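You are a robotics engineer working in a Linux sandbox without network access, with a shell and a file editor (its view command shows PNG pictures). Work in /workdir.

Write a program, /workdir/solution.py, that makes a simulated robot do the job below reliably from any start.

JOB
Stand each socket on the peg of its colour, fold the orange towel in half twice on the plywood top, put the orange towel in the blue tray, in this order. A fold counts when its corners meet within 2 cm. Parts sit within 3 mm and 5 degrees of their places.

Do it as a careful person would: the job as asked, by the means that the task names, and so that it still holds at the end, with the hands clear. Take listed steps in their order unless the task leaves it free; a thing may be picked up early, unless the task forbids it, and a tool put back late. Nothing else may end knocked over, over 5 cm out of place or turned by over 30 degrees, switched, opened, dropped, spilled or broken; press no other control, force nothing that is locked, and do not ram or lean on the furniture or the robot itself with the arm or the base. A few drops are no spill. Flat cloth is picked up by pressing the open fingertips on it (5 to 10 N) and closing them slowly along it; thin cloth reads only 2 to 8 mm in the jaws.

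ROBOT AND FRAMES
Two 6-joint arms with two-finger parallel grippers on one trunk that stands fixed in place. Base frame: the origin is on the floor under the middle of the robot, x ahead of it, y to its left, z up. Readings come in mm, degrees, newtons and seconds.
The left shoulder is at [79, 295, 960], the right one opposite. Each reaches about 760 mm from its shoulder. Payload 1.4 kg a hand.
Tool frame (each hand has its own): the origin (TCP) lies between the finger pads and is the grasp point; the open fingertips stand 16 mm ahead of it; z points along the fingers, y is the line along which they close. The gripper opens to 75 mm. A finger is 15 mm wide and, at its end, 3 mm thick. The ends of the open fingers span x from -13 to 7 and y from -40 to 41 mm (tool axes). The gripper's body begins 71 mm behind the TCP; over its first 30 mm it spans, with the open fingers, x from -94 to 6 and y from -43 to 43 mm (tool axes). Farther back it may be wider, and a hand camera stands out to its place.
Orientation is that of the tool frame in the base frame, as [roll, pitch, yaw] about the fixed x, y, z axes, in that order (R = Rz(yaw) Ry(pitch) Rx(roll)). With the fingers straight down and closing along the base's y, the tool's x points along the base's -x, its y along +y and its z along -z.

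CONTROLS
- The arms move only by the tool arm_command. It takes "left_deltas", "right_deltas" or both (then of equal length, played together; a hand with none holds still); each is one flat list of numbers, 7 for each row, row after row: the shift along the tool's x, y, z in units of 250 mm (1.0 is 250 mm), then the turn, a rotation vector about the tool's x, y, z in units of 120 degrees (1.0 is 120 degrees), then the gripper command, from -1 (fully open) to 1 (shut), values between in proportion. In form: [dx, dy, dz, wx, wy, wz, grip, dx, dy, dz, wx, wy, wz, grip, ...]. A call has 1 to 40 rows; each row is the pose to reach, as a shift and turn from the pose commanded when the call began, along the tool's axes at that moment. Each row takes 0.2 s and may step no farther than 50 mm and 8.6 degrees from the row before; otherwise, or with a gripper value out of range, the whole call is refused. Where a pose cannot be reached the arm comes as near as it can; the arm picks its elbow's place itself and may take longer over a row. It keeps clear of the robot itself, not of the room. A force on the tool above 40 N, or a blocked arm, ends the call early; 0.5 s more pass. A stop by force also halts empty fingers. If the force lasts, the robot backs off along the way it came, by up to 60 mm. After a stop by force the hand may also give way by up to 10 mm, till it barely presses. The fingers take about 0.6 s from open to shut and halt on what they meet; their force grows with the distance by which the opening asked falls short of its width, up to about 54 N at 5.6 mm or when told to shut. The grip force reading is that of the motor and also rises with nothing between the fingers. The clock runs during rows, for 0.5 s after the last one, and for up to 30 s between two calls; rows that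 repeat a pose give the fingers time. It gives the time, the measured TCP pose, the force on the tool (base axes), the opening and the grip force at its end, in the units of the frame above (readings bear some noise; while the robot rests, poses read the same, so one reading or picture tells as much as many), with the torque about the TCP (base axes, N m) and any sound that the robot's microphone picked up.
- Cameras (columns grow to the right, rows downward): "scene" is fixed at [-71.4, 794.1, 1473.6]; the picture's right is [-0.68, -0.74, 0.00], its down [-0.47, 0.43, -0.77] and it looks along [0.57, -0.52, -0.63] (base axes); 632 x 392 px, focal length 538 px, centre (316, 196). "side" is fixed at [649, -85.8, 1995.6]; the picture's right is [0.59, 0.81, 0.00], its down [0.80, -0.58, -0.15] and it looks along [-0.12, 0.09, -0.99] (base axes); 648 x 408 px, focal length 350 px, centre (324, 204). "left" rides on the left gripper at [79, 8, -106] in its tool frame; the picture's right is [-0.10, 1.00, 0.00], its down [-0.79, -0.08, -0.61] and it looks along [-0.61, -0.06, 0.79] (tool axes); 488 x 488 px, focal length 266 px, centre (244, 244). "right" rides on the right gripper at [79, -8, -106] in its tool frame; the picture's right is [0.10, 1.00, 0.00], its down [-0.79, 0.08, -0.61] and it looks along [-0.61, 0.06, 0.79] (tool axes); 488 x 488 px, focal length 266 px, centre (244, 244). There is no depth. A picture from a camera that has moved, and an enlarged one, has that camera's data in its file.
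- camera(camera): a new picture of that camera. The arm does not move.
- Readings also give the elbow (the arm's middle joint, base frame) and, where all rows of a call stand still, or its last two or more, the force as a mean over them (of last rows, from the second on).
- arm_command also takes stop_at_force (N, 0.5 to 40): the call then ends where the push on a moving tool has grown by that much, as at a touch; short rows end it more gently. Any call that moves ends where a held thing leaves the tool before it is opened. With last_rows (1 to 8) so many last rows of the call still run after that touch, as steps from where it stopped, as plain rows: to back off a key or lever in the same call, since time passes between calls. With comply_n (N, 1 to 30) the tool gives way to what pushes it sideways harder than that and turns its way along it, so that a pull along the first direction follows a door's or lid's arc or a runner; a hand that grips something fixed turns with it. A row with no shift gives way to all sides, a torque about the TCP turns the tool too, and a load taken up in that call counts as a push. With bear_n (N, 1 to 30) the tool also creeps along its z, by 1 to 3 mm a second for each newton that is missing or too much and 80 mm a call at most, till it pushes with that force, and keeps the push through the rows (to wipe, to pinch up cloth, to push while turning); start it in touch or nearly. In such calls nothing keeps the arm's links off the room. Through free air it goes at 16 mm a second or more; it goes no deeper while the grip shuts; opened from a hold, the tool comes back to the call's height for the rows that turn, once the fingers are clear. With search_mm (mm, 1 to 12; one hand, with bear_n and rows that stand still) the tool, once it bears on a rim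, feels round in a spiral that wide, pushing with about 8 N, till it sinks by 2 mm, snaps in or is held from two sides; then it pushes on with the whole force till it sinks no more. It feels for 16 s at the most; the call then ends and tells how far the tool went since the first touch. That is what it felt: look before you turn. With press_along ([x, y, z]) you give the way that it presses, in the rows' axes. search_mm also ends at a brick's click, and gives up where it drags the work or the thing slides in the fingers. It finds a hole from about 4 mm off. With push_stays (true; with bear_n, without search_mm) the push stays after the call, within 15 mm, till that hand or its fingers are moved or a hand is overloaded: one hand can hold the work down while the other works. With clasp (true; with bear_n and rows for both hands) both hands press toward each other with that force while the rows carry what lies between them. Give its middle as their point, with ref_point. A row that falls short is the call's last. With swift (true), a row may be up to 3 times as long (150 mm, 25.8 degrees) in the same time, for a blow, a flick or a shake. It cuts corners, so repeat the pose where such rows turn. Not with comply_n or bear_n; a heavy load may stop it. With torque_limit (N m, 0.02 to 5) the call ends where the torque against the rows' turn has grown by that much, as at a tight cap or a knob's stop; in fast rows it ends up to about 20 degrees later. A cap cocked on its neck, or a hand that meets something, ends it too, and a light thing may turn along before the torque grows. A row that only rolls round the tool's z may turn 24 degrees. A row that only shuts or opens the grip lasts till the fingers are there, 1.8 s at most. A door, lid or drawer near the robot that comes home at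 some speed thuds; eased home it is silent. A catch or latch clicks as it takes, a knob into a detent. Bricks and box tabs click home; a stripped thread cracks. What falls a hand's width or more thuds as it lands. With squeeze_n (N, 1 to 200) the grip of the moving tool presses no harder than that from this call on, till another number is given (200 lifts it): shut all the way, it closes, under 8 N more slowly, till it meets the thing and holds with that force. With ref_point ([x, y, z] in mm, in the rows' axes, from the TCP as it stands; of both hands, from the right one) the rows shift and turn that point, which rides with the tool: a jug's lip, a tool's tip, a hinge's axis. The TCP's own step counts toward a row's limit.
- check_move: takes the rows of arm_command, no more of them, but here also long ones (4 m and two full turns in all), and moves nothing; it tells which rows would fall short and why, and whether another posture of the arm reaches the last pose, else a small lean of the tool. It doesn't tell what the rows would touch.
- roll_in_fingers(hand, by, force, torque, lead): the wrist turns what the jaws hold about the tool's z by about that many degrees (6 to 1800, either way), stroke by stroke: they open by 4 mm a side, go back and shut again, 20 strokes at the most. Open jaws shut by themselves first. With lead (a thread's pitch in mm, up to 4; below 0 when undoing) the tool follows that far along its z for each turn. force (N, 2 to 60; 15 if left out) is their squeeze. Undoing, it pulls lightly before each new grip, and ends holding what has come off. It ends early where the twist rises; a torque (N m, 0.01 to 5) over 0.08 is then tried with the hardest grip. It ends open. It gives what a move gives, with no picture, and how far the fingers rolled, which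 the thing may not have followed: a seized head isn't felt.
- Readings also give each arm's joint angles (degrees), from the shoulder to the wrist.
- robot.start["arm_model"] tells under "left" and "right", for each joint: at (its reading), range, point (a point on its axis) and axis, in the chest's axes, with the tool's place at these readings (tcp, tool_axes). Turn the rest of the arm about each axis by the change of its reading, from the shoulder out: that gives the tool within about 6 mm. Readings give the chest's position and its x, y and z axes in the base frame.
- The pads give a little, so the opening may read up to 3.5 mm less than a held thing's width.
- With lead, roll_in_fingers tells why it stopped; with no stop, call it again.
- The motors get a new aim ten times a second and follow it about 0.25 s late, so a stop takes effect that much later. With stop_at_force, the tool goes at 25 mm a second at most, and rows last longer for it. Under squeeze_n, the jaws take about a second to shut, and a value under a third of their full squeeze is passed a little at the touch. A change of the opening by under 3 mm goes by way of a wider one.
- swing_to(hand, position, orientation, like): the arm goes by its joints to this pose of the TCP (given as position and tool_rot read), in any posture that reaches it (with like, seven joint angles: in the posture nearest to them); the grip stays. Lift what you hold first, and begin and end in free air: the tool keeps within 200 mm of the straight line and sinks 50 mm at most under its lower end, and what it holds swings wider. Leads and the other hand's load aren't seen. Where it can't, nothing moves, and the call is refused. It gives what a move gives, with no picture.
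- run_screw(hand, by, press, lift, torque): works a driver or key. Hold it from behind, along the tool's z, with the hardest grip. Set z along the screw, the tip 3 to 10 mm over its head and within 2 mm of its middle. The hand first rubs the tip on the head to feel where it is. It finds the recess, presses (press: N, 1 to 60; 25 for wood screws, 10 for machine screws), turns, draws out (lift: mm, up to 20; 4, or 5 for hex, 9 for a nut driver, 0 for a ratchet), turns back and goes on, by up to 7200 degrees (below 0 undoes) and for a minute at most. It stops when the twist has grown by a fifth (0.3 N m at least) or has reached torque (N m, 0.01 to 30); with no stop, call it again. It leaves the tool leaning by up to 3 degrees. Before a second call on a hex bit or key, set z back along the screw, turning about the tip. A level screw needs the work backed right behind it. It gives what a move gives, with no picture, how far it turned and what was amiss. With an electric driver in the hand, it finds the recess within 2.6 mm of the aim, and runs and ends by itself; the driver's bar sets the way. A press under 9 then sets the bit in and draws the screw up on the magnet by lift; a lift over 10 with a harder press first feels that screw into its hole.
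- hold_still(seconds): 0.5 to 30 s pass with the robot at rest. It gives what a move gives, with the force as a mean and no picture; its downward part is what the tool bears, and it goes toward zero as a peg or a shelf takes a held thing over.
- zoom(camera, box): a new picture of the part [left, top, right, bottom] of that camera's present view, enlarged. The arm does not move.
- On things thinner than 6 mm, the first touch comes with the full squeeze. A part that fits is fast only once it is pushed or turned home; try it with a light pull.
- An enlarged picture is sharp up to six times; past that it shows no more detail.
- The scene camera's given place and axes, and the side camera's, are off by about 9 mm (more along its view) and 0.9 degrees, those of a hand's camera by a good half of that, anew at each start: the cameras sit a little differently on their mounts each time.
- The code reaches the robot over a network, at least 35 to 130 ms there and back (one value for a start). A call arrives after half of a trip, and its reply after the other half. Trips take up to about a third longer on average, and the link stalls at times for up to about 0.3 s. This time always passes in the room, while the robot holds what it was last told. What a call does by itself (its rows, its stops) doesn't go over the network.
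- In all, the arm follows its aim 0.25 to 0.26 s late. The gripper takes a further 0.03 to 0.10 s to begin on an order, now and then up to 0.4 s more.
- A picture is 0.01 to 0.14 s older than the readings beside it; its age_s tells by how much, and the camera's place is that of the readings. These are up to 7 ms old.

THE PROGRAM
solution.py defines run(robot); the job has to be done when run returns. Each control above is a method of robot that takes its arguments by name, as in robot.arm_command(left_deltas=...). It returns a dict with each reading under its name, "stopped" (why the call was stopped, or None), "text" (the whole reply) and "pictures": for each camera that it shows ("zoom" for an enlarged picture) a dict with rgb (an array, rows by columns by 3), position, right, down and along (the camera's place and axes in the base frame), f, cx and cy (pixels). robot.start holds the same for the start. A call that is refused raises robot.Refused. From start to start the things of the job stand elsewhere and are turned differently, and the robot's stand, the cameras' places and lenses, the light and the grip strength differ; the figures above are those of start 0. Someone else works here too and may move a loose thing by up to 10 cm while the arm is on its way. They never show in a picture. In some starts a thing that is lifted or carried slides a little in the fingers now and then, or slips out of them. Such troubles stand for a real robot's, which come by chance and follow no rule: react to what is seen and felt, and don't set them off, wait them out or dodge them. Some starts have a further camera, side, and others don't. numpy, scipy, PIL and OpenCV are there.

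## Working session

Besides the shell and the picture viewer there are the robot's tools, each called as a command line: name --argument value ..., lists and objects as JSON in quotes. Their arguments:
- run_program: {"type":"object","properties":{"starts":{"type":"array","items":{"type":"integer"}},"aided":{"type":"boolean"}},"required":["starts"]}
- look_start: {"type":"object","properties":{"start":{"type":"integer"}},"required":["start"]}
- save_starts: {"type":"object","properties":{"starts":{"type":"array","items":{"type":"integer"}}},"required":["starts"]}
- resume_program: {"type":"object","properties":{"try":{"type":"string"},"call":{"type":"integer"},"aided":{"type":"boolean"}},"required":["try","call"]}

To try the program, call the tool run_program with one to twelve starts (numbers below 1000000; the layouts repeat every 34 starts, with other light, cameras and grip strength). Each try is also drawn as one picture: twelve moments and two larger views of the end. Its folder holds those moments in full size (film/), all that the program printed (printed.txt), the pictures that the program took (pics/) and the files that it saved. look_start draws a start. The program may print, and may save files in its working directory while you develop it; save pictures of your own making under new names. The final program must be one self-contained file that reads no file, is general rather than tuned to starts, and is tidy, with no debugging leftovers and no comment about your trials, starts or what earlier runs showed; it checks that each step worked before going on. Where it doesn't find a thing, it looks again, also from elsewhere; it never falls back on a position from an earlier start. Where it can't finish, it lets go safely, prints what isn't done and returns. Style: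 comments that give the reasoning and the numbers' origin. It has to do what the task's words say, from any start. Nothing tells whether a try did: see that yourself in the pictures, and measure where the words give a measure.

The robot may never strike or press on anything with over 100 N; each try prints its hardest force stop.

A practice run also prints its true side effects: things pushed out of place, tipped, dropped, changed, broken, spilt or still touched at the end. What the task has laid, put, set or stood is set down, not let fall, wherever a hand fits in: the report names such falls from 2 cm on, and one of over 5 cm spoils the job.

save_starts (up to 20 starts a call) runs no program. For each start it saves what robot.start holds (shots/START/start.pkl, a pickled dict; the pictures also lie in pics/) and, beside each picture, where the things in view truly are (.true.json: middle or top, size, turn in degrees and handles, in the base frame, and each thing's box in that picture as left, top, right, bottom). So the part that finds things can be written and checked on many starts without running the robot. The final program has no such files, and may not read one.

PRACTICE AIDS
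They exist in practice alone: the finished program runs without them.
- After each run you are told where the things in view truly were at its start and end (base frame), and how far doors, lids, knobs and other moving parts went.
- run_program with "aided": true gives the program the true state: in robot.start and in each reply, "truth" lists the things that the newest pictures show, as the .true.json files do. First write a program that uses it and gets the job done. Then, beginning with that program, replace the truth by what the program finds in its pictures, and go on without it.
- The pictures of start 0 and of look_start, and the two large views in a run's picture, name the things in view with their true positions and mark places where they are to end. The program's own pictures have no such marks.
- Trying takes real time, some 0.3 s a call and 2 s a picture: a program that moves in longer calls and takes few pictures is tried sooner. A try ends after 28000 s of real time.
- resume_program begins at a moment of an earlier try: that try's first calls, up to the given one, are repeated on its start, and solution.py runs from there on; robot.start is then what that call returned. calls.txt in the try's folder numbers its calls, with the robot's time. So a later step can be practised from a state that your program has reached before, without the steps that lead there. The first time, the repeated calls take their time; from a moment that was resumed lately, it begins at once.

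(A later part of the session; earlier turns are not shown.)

```bash
cd /workdir && cat src/h_sockets.py
```

```text
# ---------------------------------------------------------------- setting the sockets

GRIP_HEIGHT = 33        # of the TCP over a socket's foot: the pads then cover its upper half
# Where to look for loose sockets, from the rail's middle: in front of it, then round about.
SURVEY = ((-115, -80), (-115, 160), (-220, 40), (-130, 320), (-130, -240), (0, 130), (0, -110))
CARRY = 47              # a carried socket clears the loose ones, and falls no farther if it slips
# The hand's parts that dip when it leans (tool frame): the body's edges and the camera.
HAND = np.array([[-94, y, z] for y in (-60, -20, 20, 60) for z in (-71, -115)] + [[95, 0, -106]])
# Leans before and after standing a socket up, with its top away from the hand (1) or toward it.
SWINGS = ((1, (-27, 42)), (-1, (38, -31)))


def anchor(view, rail):
    """Correct a view's camera by the labels that it shows. Gives their number."""
    labels = {k: label_middle(view, rail.labels[k], rail.axes)
              for k in np.flatnonzero(view.shows(view.project(rail.labels)))}
    labels = {k: pixel for k, pixel in labels.items() if pixel is not None}
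    if labels:
        def pose(v):
            place, axes = view.arm.camera(view.joints + v[:6], view.way)
            return place + v[6:], axes

        def misfit(v):
            return (view.project(rail.labels[list(labels)], pose(v)) - list(labels.values())).ravel()
        fit = np.zeros(9)
        for scale in (5, .6):
            fit = robust_fit(misfit, fit, lambda v: v / np.repeat([.15, .7], [6, 3]), scale, 3)
        view.place, view.axes = pose(fit)
    return len(labels)


class Sockets:
    """Takes the sockets from the table to their pegs."""

    def __init__(self, rig, arm, rail):
        self.rig, self.arm, self.rail = rig, arm, rail
        self.loose = {}                 # colour index: the point of the table under the socket
        self.fallen, self.seated = {}, set()
        self.doubted = [], []           # standing and fallen finds that a close look did not bear out

    def missing(self):
        return [index for index in range(len(COLOURS)) if index not in self.seated]

    def survey(self, wanted):
        """Find the loose sockets anew, looking farther afield until the wanted one shows."""
        self.loose, self.fallen, scores = {}, {}, {}
        for number, offset in enumerate(SURVEY):
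            middle = self.rail.spot(*offset)
            view = self.rig.look_at(self.arm, middle, 330, 10, above=18)
            standing = standing_sockets(view, middle, (160, 190), self.rail.pegs[list(self.seated)])
            for index in self.missing():
                finds = []
                if index in standing:
                    foot, score = standing[index]
                    raised = view.cast(view.project(foot + HEIGHT * Z), RAIL_TOP + HEIGHT) - HEIGHT * Z
                    finds.append((raised if self.rail.covers(raised) else foot, score, False))
                foot, axis, score = lying_socket(view, index, middle, 180)
                if score > .5:
                    finds.append((at_height(foot + HEIGHT / 2 * axis, TABLE), score, True))
                for spot, score, fallen in finds:
                    score *= .25 ** sum(k == index and length(spot - other) < 15 for k, other in self.doubted[fallen])
                    if score > scores.get(index, 0):
                        self.loose[index], scores[index], self.fallen[index] = spot, score, fallen
            if number and scores.get(wanted, 0) >= .3:
                break
        note('survey', number, [k for k in self.fallen if self.fallen[k]], {k: (int(length((p - tsock(k))[:2])), round(float(scores[k]), 1)) for k, p in self.loose.items()})  #D

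    def grasp_axes(self, index):
        """A hand direction that suits the socket and its peg and keeps off the neighbours.

        A lean of 25 degrees lets the camera see under the held socket and reaches far pegs.
        """
        arm, foot, peg = self.arm, self.loose[index], self.rail.pegs[index]

        def crowding(axes):
            fingers = foot + np.outer([1, -1], axes[:, 1]) * (RADIUS[index] + 10)
            return -min([12] + [length((fingers - other)[:, :2]).min() - RADIUS[k]
                                for k, other in self.loose.items() if k != index])
        for lean in (25, 30, 18, 35, 10, 2, 40, -6):
            if arm.reaches(peg + GRIP_HEIGHT * Z, hand_axes(bearing(peg - arm.base), lean)):
                options = [hand_axes(bearing(foot - arm.base) + swing, lean) for swing in (0, 20, -20, 40, -40)]
                for axes in sorted(options, key=crowding)[:2]:
                    if self.rig.can_reach(arm, foot + (GRIP_HEIGHT - 5) * Z - 8 * X, axes):
                        return axes
        raise Trouble(f"the {COLOURS[index]} socket is out of reach")

    def pick(self, index):
        """Grasp a standing socket. Gives its foot and axis in the tool's frame, or None."""
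        rig, arm, guess = self.rig, self.arm, self.loose[index]
        axes = self.grasp_axes(index)
        arm.grip = grip_for(2 * RADIUS[index] + 14)
        rig.move(arm, guess + 76 * Z, axes)
        view = rig.look(arm, guess + 22 * Z, 2)
        found = standing_sockets(view, guess, (18, 18))
        if index not in found:
            return None
        foot, _, agree = fit_socket(view, index, found[index][0], Z, [3, 3, .5, .5, .5, .01])
        if agree < .4:
            return None
        self.loose[index] = foot
        place = foot + GRIP_HEIGHT * Z + 1.5 * axes[:, 0]
        rig.settle(arm, place + 28 * Z, axes, 2.2)
        rig.move(arm, place, axes, 9)
        rig.open_to({arm: 0}, 2)
        place, axes = arm.pose()
        note(COLOURS[index], 'held', arm.width, axes.T @ (foot + GRIP_HEIGHT * Z - place), round(agree, 2))  #D
        return (axes.T @ (foot - place) * [1, 0, 1], axes.T @ Z) if self.holds(index) else None

    def holds(self, index):
        return abs(self.arm.width - 2 * RADIUS[index] + 1) < 4

    def see_held(self, index, hold):
        """Measure the held socket against the rail, both in one picture.

        Gives the socket in the tool's frame, and how far it is from sitting on its peg.
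        """
        (place, axes), peg = self.arm.pose(), self.rail.pegs[index]
        view = self.rig.look(self.arm, peg + 14 * Z, 2)
        foot, axis = place + axes @ hold[0], axes @ hold[1]
        best = fit_socket(view, index, foot, axis, [3, 2, 3, 3, 3, .01])
        if best[2] < .65:               # it has slid or swung between the pads
            for swing in (0, -10, 10, -20, 20, -30, 30):
                swung = turn(swing * axes[:, 1])
                for slide in (0, 3, 6, 9, 12, -3):
                    fit = fit_socket(view, index, place + swung @ (foot - place) - slide * Z,
                                     swung @ axis, [3, 2, 3, 6, 6, .01])
                    best = max(best, fit, key=lambda f: f[2])
        if best[2] > .45:
            foot, axis, _ = best
        in_view = view.axes.T @ (foot - view.place)
        labels = anchor(view, self.rail)
        over = view.place + view.axes @ in_view - peg
        note('  hover', axes.T @ (foot - place) - hold[0], axis[:2] * 57, round(best[2], 2), labels, over)  #D
        return (axes.T @ (foot - place), axes.T @ axis), over

    def set_down(self, index, hold):
        """Carry the held socket to its peg and lower it. Tells whether it went all the way."""
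        rig, arm, peg = self.rig, self.arm, self.rail.pegs[index]
        start, axes = arm.pose()
        x, y, _ = (start - self.rail.pegs[3]) @ self.rail.axes
        path = [(start + 12 * Z, axes), (start + CARRY * Z, axes)]
        axes = turn((bearing(peg - arm.base) - bearing(axes[:, 1]) + 90) * Z) @ axes
        place = at_height(peg, PEG_TOP + 7) - axes @ hold[0]
        # Seated sockets stand higher, so pass in front of them and come in squarely.
        way = [self.rail.spot(-60, y)] * int(x > -60) + [self.rail.spot(-60, PEG_Y[index]), place]
        rig.follow({arm: path + [(at_height(spot, start[2] + CARRY), axes) for spot in way] + [(place, axes)]}, 20)
        for _ in range(6):
            if not self.holds(index):
                break
            rig.settle(arm, place, axes, 2)
            hold, over = self.see_held(index, hold)
            place, axes = arm.pose()
            seat = place + axes @ hold[0] - over
            tilt = np.degrees(np.cross(axes @ hold[1], Z))
            axes = turn(tilt * (length(tilt) > 2)) @ axes
            place = seat + (PEG_TOP + 7 - RAIL_TOP) * Z - axes @ hold[0]
            if length(tilt) > 5 or length(over[:2]) > 6:
                continue
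            if length(tilt) > 2 or length(over[:2]) > .9:
                rig.settle(arm, place, axes, 1.2)
            # A socket that meets the peg's top skids forward, so err a little on the near side.
            rig.move(arm, seat - axes @ hold[0] - [.3, 0, 2], axes, 4, False)
            short = (arm.pose()[0] + axes @ hold[0] - seat)[2]
            note('  down', arm.pose()[0] + axes @ hold[0] - seat, arm.force)  #D
            if short < 4:
                return True
            rig.move(arm, place + 3 * Z, axes, 8)
        return False

    def let_go(self, index):
        """Open just enough to clear the socket, as its neighbours are close, and rise."""
        place, axes = self.arm.pose()
        self.rig.open_to({self.arm: 2 * RADIUS[index] + 6}, 2)
        self.rig.move(self.arm, at_height(place, max(place[2], TABLE + 92)), axes, 15)

    def put_back(self, index, hold):
        place, axes = self.arm.pose()
        goal = self.loose[index] - axes @ hold[0]
        way = place, self.rail.spot(-60, PEG_Y[index]), goal
        self.rig.follow({self.arm: [(at_height(spot, goal[2] + CARRY), axes) for spot in way]}, 20)
        self.rig.move(self.arm, goal - Z, axes, 8, False)

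    def is_seated(self, index, view):
        anchor(view, self.rail)
        peg = self.rail.pegs[index]
        foot, axis, agree = fit_socket(view, index, peg, Z, [3, 3, .5, 2, 2, .01])
        note('  seat', foot - peg, round(agree, 2), tsock(index) - [*TRAIL[:2], 0] - PEG_Y[index] * Y)  #D
        return agree > .5 and length(foot - peg) < 3.5 and axis[2] > np.cos(np.radians(5))

    def has_room(self, index, place, axes):
        """Whether the hand can take this low pose without touching the rail or a socket."""
        hand = place + HAND @ axes.T
        hand = hand[hand[:, 2] < RAIL_TOP + HEIGHT + 15]
        others = [*self.rail.pegs, *(spot for k, spot in self.loose.items() if k != index)]
        return (all((length((hand - other)[:, :2]) > 45).all() for other in others)
                and ((hand - self.rail.pegs[3]) @ self.rail.axes[:, 0] < 0).all()     # the leaflet is behind
                and self.rig.can_reach(self.arm, place, axes))

    def free_place(self, index, heading, leans):
        """A bare spot in front of the rail, and a heading at which the hand can lean so there."""
        spots = [self.rail.spot(x, y) for x in (-110, -140, -170) for y in range(-100, 161, 40)]
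        spots = [spot for spot in spots if all(length(spot - other) > 60 or k == index
                                               for k, other in self.loose.items())]
        options = [(spot, way) for spot in spots for way in range(-90, 91, 15)]
        for spot, way in sorted(options, key=lambda o: length(o[0] - self.loose[index]) + abs(o[1] - heading)):
            if all(self.has_room(index, spot + 20 * Z, hand_axes(way, lean)) for lean in leans):
                return spot, way
        raise Trouble(f"there is no room to stand the {COLOURS[index]} socket up")

    def shift_fallen(self, index, first, second):
        """Grasp a fallen socket in one pose of the hand and let go of it in another."""
        rig, arm = self.rig, self.arm
        arm.grip = grip_for(2 * RADIUS[index] + 16)
        rig.move(arm, first[0] + 80 * Z, first[1])
        rig.settle(arm, first[0] + 40 * Z, first[1], 2.5)
        rig.move(arm, *first, 9, False)
        rig.open_to({arm: 0}, 2)
        note('  fallen held', arm.width, arm.pose()[0] - first[0], arm.force)  #D
        if self.holds(index):
            rig.follow({arm: [(place + CARRY * Z, axes) for place, axes in (first, second)]}, 25)
        if self.holds(index):
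            rig.move(arm, *second, 6, False)
            note('  fallen put', arm.width, arm.pose()[0] - second[0], arm.force)  #D
            self.loose[index] = at_height(second[0], TABLE)
        rig.open_to({arm: 2 * RADIUS[index] + 12}, 4)
        place, axes = arm.pose()
        rig.follow({arm: [(place + 20 * Z - 15 * axes[:, 2], axes), (place + 100 * Z, axes)]}, 15)

    def stand_up(self, index):
        """Put a fallen socket back on its foot.

        The gripper's body and the camera leave the hand a swing of only 69 degrees over the
        table. That does: from 21 degrees a socket rocks onto its foot, as it topples at 30.
        Where there is no room for the swing, the socket is first laid somewhere else.
        """
        for _ in range(3):
            spot = self.loose[index]
            view = self.rig.look_at(self.arm, spot + 12 * Z, 230, -5, above=24, zoom=2)
            foot, axis, score = lying_socket(view, index, spot, 45)
            note('fallen', index, score, foot, axis)  #D
            if score < .35:
                self.doubted[True].append((index, spot))
                return

            def grasp(heading, lean):   # the fingers reach 7 mm past the widest part
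                axes = hand_axes(heading, lean)
                return foot + 24 * axis + 9 * axes[:, 2] / axes[2, 2], axes
            for sense, leans in SWINGS:
                place, axes = grasp(bearing(sense * axis), leans[0])
                if self.has_room(index, place, axes):
                    spot, heading = self.free_place(index, bearing(sense * axis), leans[1:])
                    swing = hand_axes(heading, leans[1]) @ axes.T
                    rim = RADIUS[index] * length((swing @ axis)[:2])
                    note('  swing', leans, spot, heading)  #D
                    return self.shift_fallen(index, (place, axes),
                                             (spot + (rim - 1) * Z + swing @ (place - foot), swing @ axes))
            for (sense, leans), lean in [(swing, lean) for lean in (5, 25, -10) for swing in SWINGS]:
                place, axes = grasp(bearing(sense * axis), lean)
                if self.has_room(index, place, axes):
                    spot, heading = self.free_place(index, bearing(sense * axis), leans)
                    note('  shift', leans, spot, heading)  #D
                    self.shift_fallen(index, (place, axes), (at_height(spot, place[2]), hand_axes(heading, lean)))
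                    break

    def seat(self, index):
        """Try a few times to bring a standing socket to its peg."""
        for attempt in range(3):
            if attempt or index not in self.loose:
                self.survey(index)
            if index not in self.loose or self.fallen[index]:
                return
            peg = self.rail.pegs[index]
            if length(self.loose[index] - peg) < 12 and self.is_seated(index, self.look_at_peg(index)):
                break
            hold = self.pick(index)
            if not hold:
                self.doubted[False].append((index, self.loose[index]))
            if hold and not self.set_down(index, hold) and self.holds(index):
                self.put_back(index, hold)
            self.let_go(index)
            if length(self.arm.pose()[0] - peg) < 100 and self.is_seated(index, self.rig.look(self.arm, peg + 14 * Z, 2)):
                break
        else:
            return
        self.seated.add(index)
        del self.loose[index]

    def look_at_peg(self, index):
        return self.rig.look_at(self.arm, self.rail.pegs[index] + 14 * Z, 220, 15, zoom=1.5)

    def check(self):
        """Look along the rail and note anew which sockets are on their pegs."""
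        self.seated = set()
        for index in (1, 4, 6, 0, 2, 3, 5):
            if index not in self.seated:
                view = self.look_at_peg(index)
                self.seated |= {k for k in self.missing() if abs(k - index) < 2 and self.is_seated(k, view)}
        note('check', self.seated)  #D

    def run(self):
        for sweep in range(5):
            for index in self.missing():        # smallest first, as on the leaflet
                try:
                    if sweep:                   # fallen ones wait until the table is clear
                        self.survey(index)
                        if self.fallen.get(index):
                            self.stand_up(index)
                            del self.loose[index]
                    self.seat(index)
                except Trouble as trouble:
                    print(trouble)
            self.check()
            if not self.missing():
                return
```

```bash
cd /workdir && cat src/d_towelview.py src/e_rig.py src/f_survey.py
```

```text
# ---------------------------------------------------------------- towel, tray and fingers in pictures

def cloth_mask(view):
    """Under every light the towel's hue stays below 22 degrees and the wood's above 28."""
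    hue, saturation, value = cv2.split(view.hsv)
    return (abs(hue - 15) < 10) & (saturation > .25) & (saturation * value > .13)


def wood_mask(view):
    hue, saturation, value = cv2.split(view.hsv)
    return (abs(hue - 40) < 15) & (saturation > .15) & (saturation * value > .04)


def tray_mask(view):
    hue, saturation, value = cv2.split(view.hsv)
    return (abs(hue - 211) < 13) & (saturation > .38) & (saturation * value > .08)


def largest_patch(mask):
    mask = cv2.morphologyEx(mask.astype(np.uint8), cv2.MORPH_OPEN, np.ones((3, 3)))
    outlines = cv2.findContours(mask, cv2.RETR_EXTERNAL, cv2.CHAIN_APPROX_NONE)[0]
    return max(outlines, key=cv2.contourArea)[:, 0].astype(float) if outlines else None


def footprint(views, mask_of, z):
    """The outline of the largest patch that the views show on the level z, and its area.

    The views are laid out on a 2 mm grid that covers what the arms can reach.
    """
    cells = np.stack(np.meshgrid(np.arange(150., 900, 2), np.arange(-850., 850, 2), [z]), -1)[:, :, 0]
    covered = False
    for view in views:
        pixels = view.project(cells)
        covered = covered | view.shows(pixels) & (view.sample(mask_of(view).astype(np.float32), pixels) > .5)
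    outline = largest_patch(covered)
    if outline is None:
        return None, 0
    return cells[tuple(outline.astype(int).T[::-1])], 4 * cv2.contourArea(outline.astype(np.float32))


def middle_of(points):
    return at_height(cv2.minAreaRect(points[:, :2].astype(np.float32))[0], TABLE)


def quadrangle(points):
    """The four points that span the largest area, counter-clockwise."""
    hull = cv2.convexHull(points[:, :2].astype(np.float32))[:, 0].astype(float)
    box = cv2.boxPoints(cv2.minAreaRect(hull.astype(np.float32))).astype(float)
    corners = sorted(box, key=lambda p: bearing(p - box.mean(0)))
    for k in list(range(4)) * 3:
        chord = corners[(k + 1) % 4] - corners[k - 1]
        corners[k] = hull[np.argmax(hull @ [chord[1], -chord[0]])]
    return np.array([at_height(corner, points[0, 2]) for corner in corners])


CLOTH = np.array([.45, -.8, .35], np.float32)           # high on the towel, near zero on wood


def corner_pixels(view):
    """Corners of the flat towel: where two straight edges with wood outside meet squarely."""
    outline = largest_patch(cloth_mask(view))
    if outline is None:
        return []
    polygon = cv2.approxPolyDP(outline.astype(np.float32), 3, True)[:, 0]
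    corners, wood, found = view.cast(polygon, TABLE + 1), wood_mask(view).astype(np.float32), []
    for k, corner in enumerate(corners):
        sides = corners[[(k + 1) % len(corners), k - 1]] - corner
        ways = unit(sides)
        if abs(ways[0] @ ways[1]) > .35 or length(sides).min() < 25:
            continue
        lines = []
        for side, way, inward in zip(sides, ways, ways[::-1]):
            points = corner + np.outer(np.linspace(5, min(70, length(side) - 3), 24), way)
            pixels, normals, good = view.edges(points, way, -inward, CLOTH, 5)
            good &= view.sample(wood, pixels + 3.5 * normals) > .5
            if good.sum() >= 14:
                dx, dy, x, y = cv2.fitLine(pixels[good].astype(np.float32), cv2.DIST_L1, 0, .01, .01).ravel()
                line = np.array([dy, -dx, dx * y - dy * x])
                if (abs(pixels[good] @ line[:2] + line[2]) < .8).sum() >= 13:
                    lines.append(line)
        if len(lines) == 2:
            crossing = np.cross(*lines)
            found.append(crossing[:2] / crossing[2])
    return found


def corner_near(view, guess, outward, reach=50):
    """The towel's farthest point along `outward` within `reach` of `guess`, or None if
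    that point is not backed by bare wood and so may be only where the view ends."""
    outline = largest_patch(cloth_mask(view))
    if outline is None:
        return None
    places = view.cast(outline, guess[2])
    places = places[length(places - guess) < reach]
    if len(places) < 30:
        return None
    corner = places[np.argmax(places @ outward)]
    around = view.project([corner + 7 * turn(angle * Z) @ outward for angle in range(-90, 91, 20)])
    bare = view.sample(wood_mask(view).astype(np.float32), around) * view.shows(around)
    return corner if bare.mean() > .75 else None


FINGERTIPS = np.array([[5.5, -39.3, 15.5], [5.5, 39.3, 15.5]])


def fingertip_pixels(view):
    """The two open fingertips as seen against the towel, or None."""
    place, axes = view.arm.true_pose(view.joints, view.way)
    warmth, per_mm, found = view.rgb[..., 0] - view.rgb[..., 2], view.f / 145, []
    grid = np.stack(np.meshgrid(np.arange(-13, 13, .15), np.arange(-13, 16, .15)), -1)
    for guess in view.project(place + FINGERTIPS @ axes.T):
        pixels = guess + grid * per_mm
        patch = view.sample(warmth, pixels, cv2.INTER_CUBIC)
        behind = np.percentile(patch, 70)
        outline = largest_patch(patch < behind / 2)
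        if behind < 35 or outline is None:
            return None
        top = outline[:, 1].min()
        tip = outline[outline[:, 1] < top + 8, 0]
        if top < 3 or outline[:, 1].max() < len(grid) - 2 or np.ptp(tip) > 45:
            return None
        found.append(pixels[int(top), int(round(tip.mean()))])
    return np.array(found)


# ---------------------------------------------------------------- moving and looking

def between(first, second, share):
    """The pose this share of the way from one pose to another."""
    return (first[0] + share * (second[0] - first[0]),
            turn(share * turn_vector(second[1] @ first[1].T)) @ first[1])


def steps_between(first, second, mm, degrees):
    return int(max(length(second[0] - first[0]) / mm,
                   length(turn_vector(second[1] @ first[1].T)) / degrees)) + 1


def gentle(tracks):
    """The same joint tracks, {arm: rows}, slowed so that the soft arm is not left swinging:
    no more than 4.5 degrees a row in shoulder and elbow, and eased in and out."""
    strides = np.max([abs(np.diff(track, axis=0))[:, :3].max(1) for track in tracks.values()], 0)
    clock = np.r_[0, np.cumsum(np.maximum(strides / 4.5, 1))]
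    times = np.linspace(0, clock[-1], int(clock[-1] + 1.9))
    times = np.sort(np.r_[times, np.array([1 / 3, clock[-1] - 1 / 3])[strides[[0, -1]] > 1.5]])
    return {arm: np.transpose([np.interp(times, clock, angles) for angles in np.transpose(track)])
            for arm, track in tracks.items()}


def as_deltas(origin, rows):
    """Rows of (place, axes, grip) in arm_command's form, from the commanded pose `origin`."""
    start, frame = origin[:2]
    return [float(value) for place, axes, grip in rows for value in
            (*frame.T @ (place - start) / 250, *turn_vector(frame.T @ axes) / 120, grip)]


def grip_for(opening):
    return float(np.clip(1 - 2 * opening / 75, -1, 1))


class Rig:
    """The robot, commanded in true poses."""

    def __init__(self, robot):
        self.robot = robot
        self.left, self.right = self.arms = [Arm(robot.start, name) for name in ("left", "right")]
        self.fixed = [name for name in ("scene", "side") if name in robot.start["pictures"]]

    def send(self, aims, grips=None, **options):
        """Play lists of joint aims, {arm: aims}, of equal length. Gives why it stopped, or None."""
        poses = {arm: [arm.forward(arm.aim)] for arm in aims}
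        for number, row in enumerate(zip(*aims.values())):
            ends = {arm: (poses[arm][-1], arm.forward(aim)[:2]) for arm, aim in zip(aims, row)}
            count = max(steps_between(*pair, 48, 8.2) for pair in ends.values())    # a row's limits
            for arm, pair in ends.items():
                arm.grip = grips[number] if grips else arm.grip
                poses[arm] += [(*between(*pair, (k + 1) / count), arm.grip) for k in range(count)]
        for first in range(0, len(poses[arm]) - 1, 40):
            deltas = {}
            for arm, chain in poses.items():
                origin, *rows = chain[first:first + 41]
                deltas[arm.name + "_deltas"] = as_deltas(origin, rows)
            reply = self.robot.arm_command(**deltas, **options)
            for arm in self.arms:
                arm.read(reply)
            if reply["stopped"]:
                break
        for arm in self.arms:           # a stop resets the command of both arms
            arm.aim = arm.joints if reply["stopped"] else aims.get(arm, [arm.aim])[-1]
        return reply["stopped"]

    def follow(self, paths, step=35, free=True):
        """Move through lists of true poses, {arm: poses}, at `step` mm a row.

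        Each joint's aim leads by its friction. After a move through `free` air, what is
        left over corrects that figure, and the next move starts from where the arm is.
        """
        tracks = {arm: [arm.joints - PLAY * arm.way] for arm in paths}
        last = {arm: arm.pose() for arm in paths}
        for row in zip(*paths.values()):
            count = max(steps_between(last[arm], pose, step, min(6.5, step / 2.5))
                        for arm, pose in zip(paths, row))
            for arm, pose in zip(paths, row):
                for k in range(count):          # the joints bridge what is out of reach on the way
                    place, axes = between(last[arm], pose, (k + 1) / count)
                    joints = arm.joints_for(place, axes, tracks[arm][-1])[0]
                    near = length(arm.true_pose(joints, 0)[0] - place) < 20
                    tracks[arm].append(joints if near else tracks[arm][-1])
                if not near:
                    raise Trouble(f"the {arm.name} arm does not reach far enough")
                last[arm] = pose
        return self.play(gentle(tracks), free)

    def play(self, tracks, free):
        aims, before = {arm: [] for arm in tracks}, {arm: arm.way for arm in tracks}
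        for arm, track in tracks.items():
            for earlier, joints in zip(track, track[1:]):
                arm.way = np.clip(arm.way + (joints - earlier) / .05, -1, 1)
                aims[arm].append(joints + (arm.friction + PLAY) * arm.way)
        stopped = self.send(aims)
        if free and not stopped:
            for arm, track in tracks.items():
                short = np.clip(track[-1] + PLAY * arm.way - arm.joints, -.6, .6)
                arm.friction = np.clip(arm.friction + .08 * short * (arm.way - before[arm]),
                                       .4 * FRICTION, 1.7 * FRICTION)
                off = arm.joints + arm.friction * arm.way - arm.aim
                arm.aim = arm.aim + off - np.clip(.35 * off, -.2, .2)   # that part is chance
        return stopped

    def move(self, arm, place, axes, step=35, free=True):
        return self.follow({arm: [(place, axes)]}, step, free)

    def settle(self, arm, place, axes, within):
        """Bring the tool to `within` mm of a pose, ready to go straight down from it.

        Friction is only predictable in a joint that has just moved. So every joint steps
        back a little and runs up to its angle from the side that it will go on from.
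        """
        goal = arm.joints_for(place, axes, arm.joints)[0]
        onward = arm.joints_for(place - 10 * Z, axes, goal)[0] - goal
        back = goal - np.where(onward < -.02, -1, 1) * [.3, .5, .5, .6, .5, .5]
        for _ in range(3):
            track = [arm.joints - PLAY * arm.way, back, back, (back + goal) / 2, goal]
            if self.play({arm: track}, True) or length((arm.pose()[0] - place) * [1, 1, .5]) < within:
                return

    def can_reach(self, arm, place, axes):
        """Whether the joints reach this pose and the robot's own body leaves room for it."""
        joints, reached = arm.joints_for(place, axes, margin=5)
        deltas = as_deltas(arm.forward(arm.aim), [(*arm.forward(joints)[:2], arm.grip)])
        return reached and "fall short" not in self.robot.check_move(**{arm.name + "_deltas": deltas})["text"]

    def press(self, arm, newtons):
        """Bear down where the tool stands.

        A deeper aim would make the soft wrist skid. Instead each joint is aimed off by
        just the angle at which its spring gives its share of the force.
        """
        torque = -newtons * np.degrees(arm.forward(arm.joints)[2][2]) / 1000
        arm.way = np.clip(torque / STIFFNESS / arm.friction, -1, 1)
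        aim = arm.joints + torque / STIFFNESS + arm.friction * arm.way
        self.send({arm: [(arm.aim + aim) / 2, aim, aim]})

    def open_to(self, openings, rows=3, **options):
        """Set the fingers, {arm: mm}, and leave the arms' aims as they are."""
        for arm, opening in openings.items():
            arm.grip = grip_for(opening)
        return self.send({arm: [arm.aim] * rows for arm in openings}, **options)

    def picture(self, arm, at, zoom):
        if at is None:
            return self.robot.camera(camera=arm.name)["pictures"][arm.name]
        whole = View(self.robot.start["pictures"][arm.name], arm)
        half = whole.size / 2 / zoom
        middle = np.clip(whole.project(at), half, whole.size - half)
        box = [int(round(edge)) for edge in (*middle - half, *middle + half)]
        return self.robot.zoom(camera=arm.name, box=box)["pictures"]["zoom"]

    def look(self, arm, at=None, zoom=1):
        """A hand camera's view, enlarged round the point `at` if one is given. A camera
        that is not where the last reading put it is still swinging, so it looks again."""
        for _ in range(3):
            picture, (place, axes, _) = self.picture(arm, at, zoom), arm.forward(arm.joints)
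            if length(place + axes @ arm.lens - picture["position"]) < 1.2:
                break
            note('swinging', length(place + axes @ arm.lens - picture["position"]))  #D
            arm.read(self.robot.hold_still(seconds=.7))
        return View(picture, arm)

    def rest_pose(self, arm):
        """High over the table's front, on the arm's own side, clear of everything."""
        return at_height(arm.base + 220 * X + 30 * arm.side * Y, TABLE + 235), hand_axes(0, 15)

    def rest(self, *arms):
        self.follow({arm: [self.rest_pose(arm)] for arm in arms})

    def view_pose(self, arm, target, distance, lean, swing=0, roll=0, above=24):
        """A pose that shows `target` so many degrees above the picture's middle, clear of
        the fingers. A hand that leans more reaches farther, so it leans as it must."""
        lens, lens_axes = arm.mount()
        sight = lens_axes @ turn(above * X) @ Z
        for nearer in (1, .85, .7):
            for more in (0, 5, 10, -5, 15, -10, 20, 25, 30, 40):
                axes = hand_axes(bearing(target - arm.base) + swing, lean + more, roll)
                place = target - axes @ (lens + nearer * distance * sight)
                if place[0] > 200 and place[2] > TABLE + 85 and arm.reaches(place, axes):
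                    return place, axes
        return self.rest_pose(arm)

    def look_at(self, arm, target, distance, lean, swing=0, roll=0, above=24, zoom=1):
        self.move(arm, *self.view_pose(arm, target, distance, lean, swing, roll, above))
        return self.look(arm, target if zoom > 1 else None, zoom)


# ---------------------------------------------------------------- calibration

# How large Arm.errors tend to be. The hand's 2 to 6 degrees arise in the wrist.
ERROR_SPREAD = np.array([.3, .3, .3, 2.5, 1.5, 3.5, 7, 4, 7, .35, .35, .35, 3])


def calibrate(arm, tips, sightings, rail=None):
    """Fit the arm's errors so that all its views agree on what lies on the table.

    `tips` is a view with its fingertip pixels, which tie the camera to the fingers.
    `sightings` are (view, {name: pixel}); a name is ("label", k) on the rail, or
    (kind, k, z) for a point of unknown place at the height z. Gives the rail, those
    points, and the typical misfit in standard deviations.
    """
    casts = {}
    for view, seen in sightings:
        for name in seen:
            if name[0] != "label":
                casts.setdefault(name, []).append(view.cast(seen[name], name[2])[:2])
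    x = np.r_[arm.errors, rail.pose if rail else np.zeros(3),
              np.ravel([np.median(points, 0) for points in casts.values()])]

    def unpack(v):
        arm.set_errors(v[:13])
        places = {name: at_height(xy, name[2]) for name, xy in zip(casts, v[16:].reshape(-1, 2))}
        return {**places, **{("label", k): p for k, p in enumerate(Rail(v[13:16]).labels)}}

    def misfit(view, seen, places, nudge=0):
        pose = arm.camera(view.joints + nudge, view.way)
        return (view.project([places[name] for name in seen], pose) - list(seen.values())).ravel()

    # Besides 0.5 px on each point, each view has about 0.12 degrees of chance in each joint.
    weights, places = [], unpack(x)
    for view, seen in sightings:
        chance = np.array([misfit(view, seen, places, .12 * e) - misfit(view, seen, places) for e in np.eye(6)])
        values, vectors = np.linalg.eigh(chance.T @ chance + .25 * np.eye(2 * len(seen)))
        weights.append(vectors / np.sqrt(values) @ vectors.T)

    def residuals(v):
        places = unpack(v)
        return np.concatenate([w @ misfit(*s, places) for w, s in zip(weights, sightings)] + [
            (tips[0].project(FINGERTIPS, arm.mount()) - tips[1]).ravel() * 400 / tips[0].f])
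    for scale in (100, 8, 4):           # ever less say for outliers, such as a point that was moved
        x = robust_fit(residuals, x, lambda v: v[:13] / ERROR_SPREAD / scale, scale, 3)
    quality = np.percentile(abs(residuals(x)), 85)
    for view, _ in sightings:
        view.update()
    return Rail(x[13:16]), unpack(x), quality


# ---------------------------------------------------------------- first look round

def look_round(rig, arm):
    """Views of the table: first the fixed cameras', then this hand's as it sweeps it."""
    for name in rig.fixed:
        yield View(rig.robot.camera(camera=name)["pictures"][name])
    for reach in (480, 560, 380):
        for heading in (0, 35, -30):
            target = at_height(arm.base + reach * turn(-arm.side * heading * Z) @ X, TABLE)
            yield rig.look_at(arm, target, 400, 20)


def find_roughly(rig, arm, mask_of, area, name):
    """The middle of the patch that has about this area, to a few cm."""
    best = None, 0
    for view in look_round(rig, arm):
        best = max(best, footprint([view], mask_of, TABLE), key=lambda patch: patch[1])
        if best[1] > .7 * area:
            break
    if best[1] < .2 * area:
        raise Trouble(f"the {name} is nowhere to be seen")
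    return middle_of(best[0])


def see_fingertips(rig, arm, towel):
    """The fingertips against the towel. Two views must agree, as a sheen can look like one."""
    rig.open_to({arm: 75})
    seen = []
    for distance, swing in ((340, 0), (310, 15), (310, -15), (280, 30), (280, -30), (260, 0)):
        rig.move(arm, *rig.view_pose(arm, towel, distance, 10, swing, above=7))
        place, axes = arm.pose()
        view = rig.look(arm, place + axes @ FINGERTIPS.mean(0), 2)
        pixels = fingertip_pixels(view)
        if pixels is not None:
            if any(abs(pixels - view.centre - earlier).max() < 2.5 for earlier in seen):
                return view, pixels
            seen.append(pixels - view.centre)
    raise Trouble(f"the {arm.name} fingertips cannot be made out")


def name_corners(view, known):
    """The towel's corners in a view, named after the nearest of those seen so far."""
    seen = {}
    for pixel in corner_pixels(view):
        place = view.cast(pixel, TABLE + 1.5)
        if not known or length(np.array(known) - place).min() > 120:
            known.append(place)
        seen["corner", int(length(np.array(known) - place).argmin()), TABLE + 1.5] = pixel
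    return seen


def calibrate_on_towel(rig, arm, towel):
    tips, known = see_fingertips(rig, arm, towel), []
    views = [rig.look_at(arm, towel, distance, lean, swing * arm.side, 0, 20)
             for distance, lean, swing in ((400, 20, -25), (420, 25, 30), (440, 0, 0))]
    near = towel + [-150, 170 * arm.side, 0]
    for distance, lean, roll in ((330, 0, 0), (220, 25, 0), (220, 0, -50), (210, 0, 70)):
        views.append(rig.look_at(arm, near, distance, lean, 0, roll * arm.side))
    sightings = [(view, name_corners(view, known)) for view in views]
    misfit = calibrate(arm, tips, [s for s in sightings if s[1]])[2]
    note('cal', [len(s[1]) for s in sightings], arm.errors, misfit)  #D


def find_rail(rig, arm):
    for view in look_round(rig, arm):
        labels = find_labels(view)
        if labels:
            view = rig.look_at(arm, rail_from(view, labels).labels[3], 340, 15)
            labels = find_labels(view)
        if len(labels) >= 5:
            return rail_from(view, labels)
    raise Trouble("the peg rail is nowhere to be seen")


def calibrate_on_rail(rig, arm, towel):
    """Calibrate the arm that sets the sockets on the rail's labels. Gives the rail."""
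    tips, rail, sightings = see_fingertips(rig, arm, towel), find_rail(rig, arm), []
    for label, distance, lean, swing, roll, above in (
            (3, 340, 15, 0, 0, 24), (3, 270, 10, 0, 45, 24), (3, 270, 10, 0, -45, 24),
            (1, 210, 25, -25, 0, 24), (5, 210, 25, 25, 0, 24), (5, 330, 25, 25, 0, 12),
            (1, 330, 25, -25, 0, 12)):
        view = rig.look_at(arm, rail.labels[label], distance, lean, swing, roll, above)
        sightings.append((view, {("label", k): pixel for k, pixel in find_labels(view).items()}))
    rail, _, misfit = calibrate(arm, tips, [s for s in sightings if s[1]], rail)
    note('rail', [len(s[1]) for s in sightings], rail.pose - TRAIL, arm.errors, misfit)  #D
    return rail
```

```bash
cd /workdir && cat src/g_cloth.py src/i_towel.py; cat dev/e15.py; cat dev/mk.sh
```

```text
# ---------------------------------------------------------------- handling cloth

TIP = np.array([4, 0, 16.])             # between the fingers' ends, in the tool's frame


def tip_pose(arm, tip, axes):
    """The pose with the fingertips at `tip`, leaning outward as far as the reach demands."""
    hinge = np.cross(unit(at_height(tip - arm.base, 0)), Z)
    for margin in 5, 3:
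        for lean in range(0, 41, 3):    # any more would bring the camera down to the tray's rim
            leaning = turn(lean * hinge) @ axes
            if arm.reaches(tip - leaning @ TIP, leaning, margin):
                return tip - leaning @ TIP, leaning
    raise Trouble(f"the {arm.name} arm does not reach far enough")


def tip_of(arm):
    place, axes = arm.pose()
    return place + axes @ TIP


def touch_down(rig, arm, tip, axes, opening):
    """Bring the open fingertips straight down to `tip`. Tells whether they got there, for
    an arm stops short without a word where it would come too near the other one."""
    place, axes = tip_pose(arm, tip, axes)
    arm.grip = grip_for(opening)
    rig.move(arm, place + 24 * Z, axes, 25)
    rig.settle(arm, place + 22 * Z, axes, 2.5)
    rig.move(arm, place - Z, axes, 6, False)
    note('  at', arm.pose()[0] - place)  #D
    return length(arm.pose()[0] - place) < 12


def pinch(rig, arm, tip, axes, opening, newtons):
    """Press the open fingertips down round `tip` and shut them slowly, raising a pleat.
    Gives the thickness of what they hold."""
    if not touch_down(rig, arm, at_height(tip, TABLE), axes, opening):
        return 0
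    for _ in range(4):                  # a pleat that gives way ends the call and the push with it
        rig.press(arm, newtons)
        note('  touch', tip_of(arm) - at_height(tip, TABLE), arm.pose()[1][2, 1] * 57, arm.force)  #D
        openings = [*np.arange(arm.width - 3.2, 0, -3.2), 0, 0]
        if not rig.send({arm: [arm.aim] * len(openings)}, grips=[grip_for(mm) for mm in openings]):
            break
    note('  pinch', arm.name, arm.width, tip_of(arm) - at_height(tip, TABLE))  #D
    return arm.width


def scoop(rig, arm, edge, inward, tilt):
    """Slide one finger under a folded edge, which bulges, and shut the other onto it.

    That takes all layers flat, where a pleat would shift them. Gives their thickness.
    """
    along = np.cross(inward, Z)
    axes, opening = turn(tilt * along) @ hand_axes(bearing(along), 0), 50
    tip = at_height(edge - 12 * inward, TABLE) + (opening / 2 + 2) * axes[:, 1]
    arm.grip = grip_for(opening)
    rig.move(arm, *tip_pose(arm, tip + 70 * Z, axes))
    if not touch_down(rig, arm, tip, axes, opening):
        return 0
    rig.press(arm, 2)                   # to feel the table; a finger that went on pressing would jam
    place, axes = arm.pose()
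    note('scoop0', tilt, np.degrees(np.arcsin(axes[2, :2])), tip_of(arm) - tip, arm.force)  #D
    rig.follow({arm: [(place + VAR['gap'] * Z + reach * inward, axes) for reach in (0, VAR['slide'])]}, 5, False)
    note('scoop1', tip_of(arm) - tip, arm.force); rig.look(arm, tip_of(arm), 1.5)  #D
    openings = np.linspace(opening, 0, 9)[[*range(1, 9), 8, 8]]
    rig.send({arm: [arm.aim] * len(openings)}, grips=[grip_for(mm) for mm in openings])
    rig.open_to({arm: 0}, 2)
    note('  pinch', arm.name, arm.width, tip_of(arm) - tip); rig.look(arm, tip_of(arm), 1.5)  #D
    return arm.width


# ---------------------------------------------------------------- folding the towel

LAYER = 1.0             # mm that a layer of the towel reads in the jaws; a pleat has two


class Towel:
    """Folds the towel away from the robot, then to the left, and draws it into the tray."""

    def __init__(self, rig, middle):
        self.rig, self.middle = rig, middle
        self.sides = self.whole = None  # near, right, far and left side: as last seen, and unfolded

    def outline_of(self, guess, mask_of, z, offsets):
        """Look straight along the table at a thing, and again if it was not in the middle."""
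        rig, arm = self.rig, self.rig.right
        arm.grip = grip_for(75)
        for _ in range(3):
            views = [rig.look_at(arm, guess + offset * X, 340 + abs(offset), 0, -bearing(guess - arm.base), above=22)
                     for offset in offsets]
            outline = footprint(views, mask_of, z)[0]
            if outline is None or length(middle_of(outline) - guess) < 35:
                break
            guess = middle_of(outline)
        return outline

    def survey(self, offsets=(0,)):
        """The towel's corners: near left, near right, far right, far left."""
        outline = self.outline_of(self.middle, cloth_mask, TABLE + 2, offsets)
        if outline is None:
            guess = find_roughly(self.rig, self.rig.right, cloth_mask, TOWEL_AREA / 4, "towel")
            outline = self.outline_of(guess, cloth_mask, TABLE + 2, offsets)
        if outline is None:
            raise Trouble("the towel is out of the hand camera's sight")
        self.middle, corners = middle_of(outline), quadrangle(outline)
        corners = np.roll(corners, -np.argmax(corners @ (Y - X)), 0)
        self.sides = length(corners - np.roll(corners, -1, 0))
        note('towel', self.sides.round())  #D
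        return corners

    def confirm(self, shares, slack):
        """Check that the sides have shrunk to these shares of the whole towel's."""
        for offsets in (0,), (40,), (-40,):
            corners = self.survey(offsets)
            if (abs(self.sides - np.tile(shares, 2) * self.whole) < np.tile(slack, 2)).all():
                return corners
        raise Trouble("the towel's corners do not meet")

    def glide(self, hands, forward, way, step):
        """Move fingertips, {arm: (spot, axes)}, through (mm forward of the spot, mm high)."""
        return self.rig.follow({arm: [tip_pose(arm, at_height(spot + ahead * forward, TABLE + height), axes)
                                      for ahead, height in way] for arm, (spot, axes) in hands.items()}, step)

    def carry(self, hands, forward, way, step):
        """Glide with the cloth. A pleat that settles in the jaws stops a call, so then go on."""
        for _ in range(3):
            stopped = self.glide(hands, forward, way, step)
            if min(arm.width for arm in hands) < LAYER / 2:
                raise Trouble("the towel has slipped from the fingers")
            if not stopped:
                return
            done = min((tip_of(arm) - spot) @ forward for arm, (spot, _) in hands.items())
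            way = [point for point in way[:-1] if point[0] > done] + [way[-1]]
        raise Trouble(stopped)

    def release(self, arm, opening):
        self.rig.open_to({arm: opening}, 4)
        self.glide({arm: (tip_of(arm), arm.pose()[1])}, X, [(0, 85)], 15)

    def fold_over(self, hands, corners, forward, pile, top):
        """Lay the held edge on the opposite one, which lies `pile` mm thick.

        Each hand aims by the corner under it as its own camera shows it, so its errors
        cancel. The pleat is opened short of the edge, and the rear finger unrolls it.
        """
        across = np.cross(Z, forward)
        seen = {}
        for way in [(-135, top), (-50, 60 + pile)], [(-75, 95)], [(-25, 45)]:
            self.carry(hands, forward, way, 15)
            for arm in set(hands) - set(seen):
                outward = unit(forward + np.sign((corners[arm] - hands[arm][0]) @ across) * across)
                corner = corner_near(self.rig.look(arm), corners[arm], outward, 60)
                note('  far', arm.name, arm.width, None if corner is None else corner - corners[arm])  #D
                if corner is not None:
                    seen[arm] = corner
            if len(seen) == len(hands):
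                break
        else:
            raise Trouble("the towel's far corners cannot be made out")
        hands = {arm: (spot + seen[arm] - corners[arm], axes) for arm, (spot, axes) in hands.items()}
        corners.update(seen)
        self.carry(hands, forward, [(-12, 28 + pile), (0, 8 + pile)], 9)
        note('  laid', *[tip_of(arm) - at_height(h[0], TABLE) for arm, h in hands.items()]); tw('laid')  #D
        self.rig.open_to({arm: 26 for arm in hands}, 2)
        self.glide(hands, forward, [(50, 8 + pile)], 10)
        self.glide(hands, forward, [(55, 40), (30, 100)], 20)
        [self.rig.look(arm) for arm in hands]  #D

    def take_near_edge(self, arm, guess, ahead, axes):
        """Pinch the near edge, one finger on the wood. Gives the corner as this hand's
        camera places it, and the pinch's distance from it along the edge.

        A pleat leaves a crease, so it is made away from the corner where the arms have room.
        """
        outward = arm.side * np.cross(Z, ahead)
        for inset, newtons in (55, 6), (35, 8), (20, 10):
            corner = corner_near(self.rig.look(arm), guess, unit(outward - ahead))
            if corner is not None:
                tip = corner + (42 / 2 - 5) * ahead - inset * outward
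                if pinch(self.rig, arm, tip, axes, 42, newtons) > 1.95 * LAYER:
                    return corner, inset
                self.release(arm, 42)
                guess = corner
            self.glide({arm: (guess - 10 * outward, axes)}, ahead, [(10, 110)], 25)
        raise Trouble(f"the {arm.name} hand gets no hold of the towel")

    def first_fold(self):
        rig = self.rig
        corners = self.survey((70, -70))
        self.whole = self.sides
        ahead = unit(corners[2] + corners[3] - corners[0] - corners[1])

        def facing_in(arm, heading):    # leaning apart, to give the wrists room
            return hand_axes(heading - 90 * arm.side, 10)
        hands, far_corners = {}, {}
        for arm, corner in zip(rig.arms, corners):
            arm.grip = grip_for(42)
            hands[arm] = corner - 25 * arm.side * np.cross(Z, ahead), facing_in(arm, bearing(ahead))
        self.glide(hands, ahead, [(15, 75)], 35)
        # Drawing the towel in smooths it, squares it to the table and brings it within reach.
        far = np.array([max(corners[:, 0].min() + 175, 470), self.middle[1] + 5, TABLE + 1])
        for arm, guess in zip(rig.arms, corners):
            corner, inset = self.take_near_edge(arm, guess, ahead, hands[arm][1])
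            far_corners[arm] = far + corner - guess + arm.side * (self.whole[0] / 2 + 1) * Y
            hands[arm] = far_corners[arm] - [42 - 5, (inset - 2) * arm.side, 0], facing_in(arm, 0)
        self.carry({arm: (tip_of(arm), facing_in(arm, bearing(ahead))) for arm in rig.arms}, ahead, [(0, 20)], 10)
        self.carry(hands, X, [(-204, 135)], 15)
        self.fold_over(hands, far_corners, X, 0, 125)
        rig.rest(rig.left)
        self.middle = at_height(sum(far_corners.values()) / 2 - self.whole[1] / 4 * X, TABLE)
        gaps('fold1', ((0, 3), (1, 2)))  #D
        return self.confirm((1, .5), (35, 16))

    def take_right_edge(self, corners):
        """Pinch both layers of the right edge. Gives the far corner, and ways ahead and left.

        A finger on the cloth would drag the top layer alone. So the hand is tilted until
        it bears on the outer finger, which then pushes both edges up against the inner one.
        """
        rig, arm = self.rig, self.rig.right
        for tilt in VAR['tilt2']:
            left = unit(corners[0] + corners[3] - corners[1] - corners[2])
            ahead = np.cross(left, Z)
            axes, arm.grip = hand_axes(bearing(ahead), 0), grip_for(50)
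            self.glide({arm: (corners[2] + 10 * left, axes)}, ahead, [(10, 85)], 35)
            corner = corner_near(rig.look(arm), corners[2], unit(ahead - left))
            note('  corner', None if corner is None else corner - corners[2])  #D
            if corner is not None:
                tip = corner + (VAR['open2'] / 2 - 6) * left - VAR['in2'] * ahead
                if pinch(rig, arm, tip, turn(tilt * ahead) @ axes, VAR['open2'], VAR['n2']) > 3.5 * LAYER:
                    rig.look(arm, tip_of(arm), 2)  #D
                    hand = {arm: (tip_of(arm), axes)}
                    self.glide(hand, left, [(0, 20), (15, 35)], 10)
                    rig.look(arm); note('  w', arm.width); tw('raised')  #D
                    if arm.width > 3.5 * LAYER:
                        return hand, corner, left
                    self.glide(hand, left, [(-10, 6)], 8)
                rig.look(arm, tip_of(arm), 2)  #D
                self.release(arm, 55)
                gaps('missed', ((0, 3), (1, 2)))  #D
            corners = self.survey()
        raise Trouble("the hand gets no hold of both layers")

    def second_fold(self, corners):
        arm = self.rig.right
        hand, corner, left = self.take_right_edge(corners)
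        (spot, axes), ahead = hand[arm], np.cross(left, Z)
        self.carry(hand, left, [VAR['lift'][:2]], 15)
        note('  w', arm.width); tw('lifted')  #D
        target = corner + min(352, 440 + VAR['lift'][0] - VAR['lift'][1]) * left
        hand = {arm: (target + ((spot - corner) @ ahead + 1) * ahead - (VAR['open2'] - 9) * left, axes)}
        targets = {arm: target}
        self.fold_over(hand, targets, left, 5, VAR['lift'][2])
        self.middle = at_height(targets[arm] - self.whole[1] / 4 * ahead - self.whole[0] / 4 * left, TABLE)
        gaps('fold2', ((0, 3), (1, 3), (2, 3)))  #D
        return self.confirm((.5, .5), (20, 30))

    def find_tray(self):
        """The tray's middle, its axes (x across, y toward the robot's left) and half sizes."""
        guess = find_roughly(self.rig, self.rig.right, tray_mask, TRAY_AREA, "tray")
        outline = self.outline_of(guess, tray_mask, TABLE + TRAY_RIM, (50, -50))
        if outline is None:
            raise Trouble("the tray is out of the hand camera's sight")
        centre, _, yaw = cv2.minAreaRect(outline[:, :2].astype(np.float32))
        axes = turn(wrap(yaw, 90) * Z)
        note('tray', at_height(centre, TABLE) - ttray()[0], np.ptp(outline @ axes, axis=0), wrap(yaw - ttray()[1], 90))  #D
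        return at_height(centre, TABLE), axes, np.ptp(outline @ axes, axis=0)[:2] / 2

    def take_folded_edge(self, corners, tray):
        """Grip all layers at the second fold. Gives the hand's axes relative to the towel."""
        rig, arm = self.rig, self.rig.right
        for attempt in range(4):
            edge, ahead = (corners[1] + corners[2]) / 2, unit(corners[2] - corners[1])
            left = np.cross(Z, ahead)
            if attempt < 2 and outside(tray, edge) > 40:
                body = edge + np.array([a * ahead - b * left for a in (-20, 40, 100) for b in (90, 150)])
                note('room', outside(tray, body).min())  #D
                thickness = scoop(rig, arm, edge, left, VAR['tilt3'] if outside(tray, body).min() > 0 else 40)
                hold = hand_axes(0, 0)
            else:
                thickness = pinch(rig, arm, edge + 7 * left, hand_axes(bearing(ahead) + 90, 0), 55, 7)
                hold = hand_axes(90, 0)
            if thickness > 2.5 * LAYER:
                return ahead, hold
            self.release(arm, 45)
            corners = self.survey()
        raise Trouble("the hand gets no hold of the folded towel")

    def to_tray(self, corners):
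        rig, arm = self.rig, self.rig.right
        rig.rest(arm)
        tray = self.find_tray()
        for _ in range(3):
            ahead, hold = self.take_folded_edge(self.survey(), tray)
            spot, (centre, frame, _) = tip_of(arm), tray
            gaps('pinched', ((0, 3), (1, 3), (2, 3)))  #D
            self.carry({arm: (spot, turn(bearing(ahead) * Z) @ hold)}, np.cross(ahead, Z), [(0, 30), (15, 60)], 15)
            inlet = -frame[:, 1]
            away = at_height(centre + 76 * inlet - arm.base, 0)
            hand = {arm: (centre - np.clip(length(away) - 625, 0, 25) * unit(away), frame @ hold)}
            self.carry(hand, inlet, [(np.clip((spot - centre) @ inlet + 60, -170, -50), 60), (-40, 60)], 15)
            rig.look(arm); gaps('rim', ((0, 3), (1, 3), (2, 3)))  #D
            self.carry(hand, inlet, [(45, 45), (76, 18)], 12)
            note('  w', arm.width); rig.look(arm)  #D
            rig.open_to({arm: 40}, 2)
            self.glide({arm: (tip_of(arm), frame @ hold)}, -X, [(0, 40), (25, 100)], 15)
            self.middle = centre
            tray = self.find_tray()
            corners = self.survey()
            gaps('end', ((0, 3), (1, 3), (2, 3))); note('inside', outside(tray, corners))  #D
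            if outside(tray, corners).max() < -5:
                return self.confirm((.5, .5), (20, 30))
        raise Trouble("the towel does not lie wholly in the tray")


def outside(tray, points):
    """How far points lie outside the tray's rim; below zero inside it."""
    centre, axes, half = tray
    return (abs((points - centre) @ axes)[..., :2] - half).max(-1)


STARTS=[110,111,112,113,114,115,116,117,118,119,121,132]
def run(robot):
    global VAR
    rig=Rig(spy(robot)); quiet()
    k=([s%34 for s in STARTS]+[layout()]).index(layout())%12
    VAR=dict(tilt2=[(3.5,2.3,4,1),(4.3,3,2,1)][k%2],n2=(7,4.5)[k//2%2],in2=(82,92)[k//6],open2=50,lift=[(60,85,100),(50,110,115),(55,65,75)][k%3],
      gap=(-1,-3)[k//2%2],slide=32,tilt3=(60,64)[k%2]); print(k,VAR)
    try:
        rig.rest(*rig.arms)
        towel=find_roughly(rig,rig.left,cloth_mask,TOWEL_AREA,'towel')
        rail=calibrate_on_rail(rig,rig.left,towel)
        try: Sockets(rig,rig.left,rail).run()
        except Exception:
            import traceback; print(traceback.format_exc())
        rig.rest(rig.left)
        towel=find_roughly(rig,rig.right,cloth_mask,TOWEL_AREA,'towel')
        calibrate_on_towel(rig,rig.right,towel)
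        t=Towel(rig,towel); t.to_tray(t.second_fold(t.first_fold()))
    except Exception:
        import traceback; print(traceback.format_exc())
    finally: dump()
#!/bin/bash
# usage: mk.sh experiment.py
cd /workdir; cat src/[a-y]_*.py dev/dbg.py dev/$1 > solution.py; python3 -m py_compile solution.py; date
```

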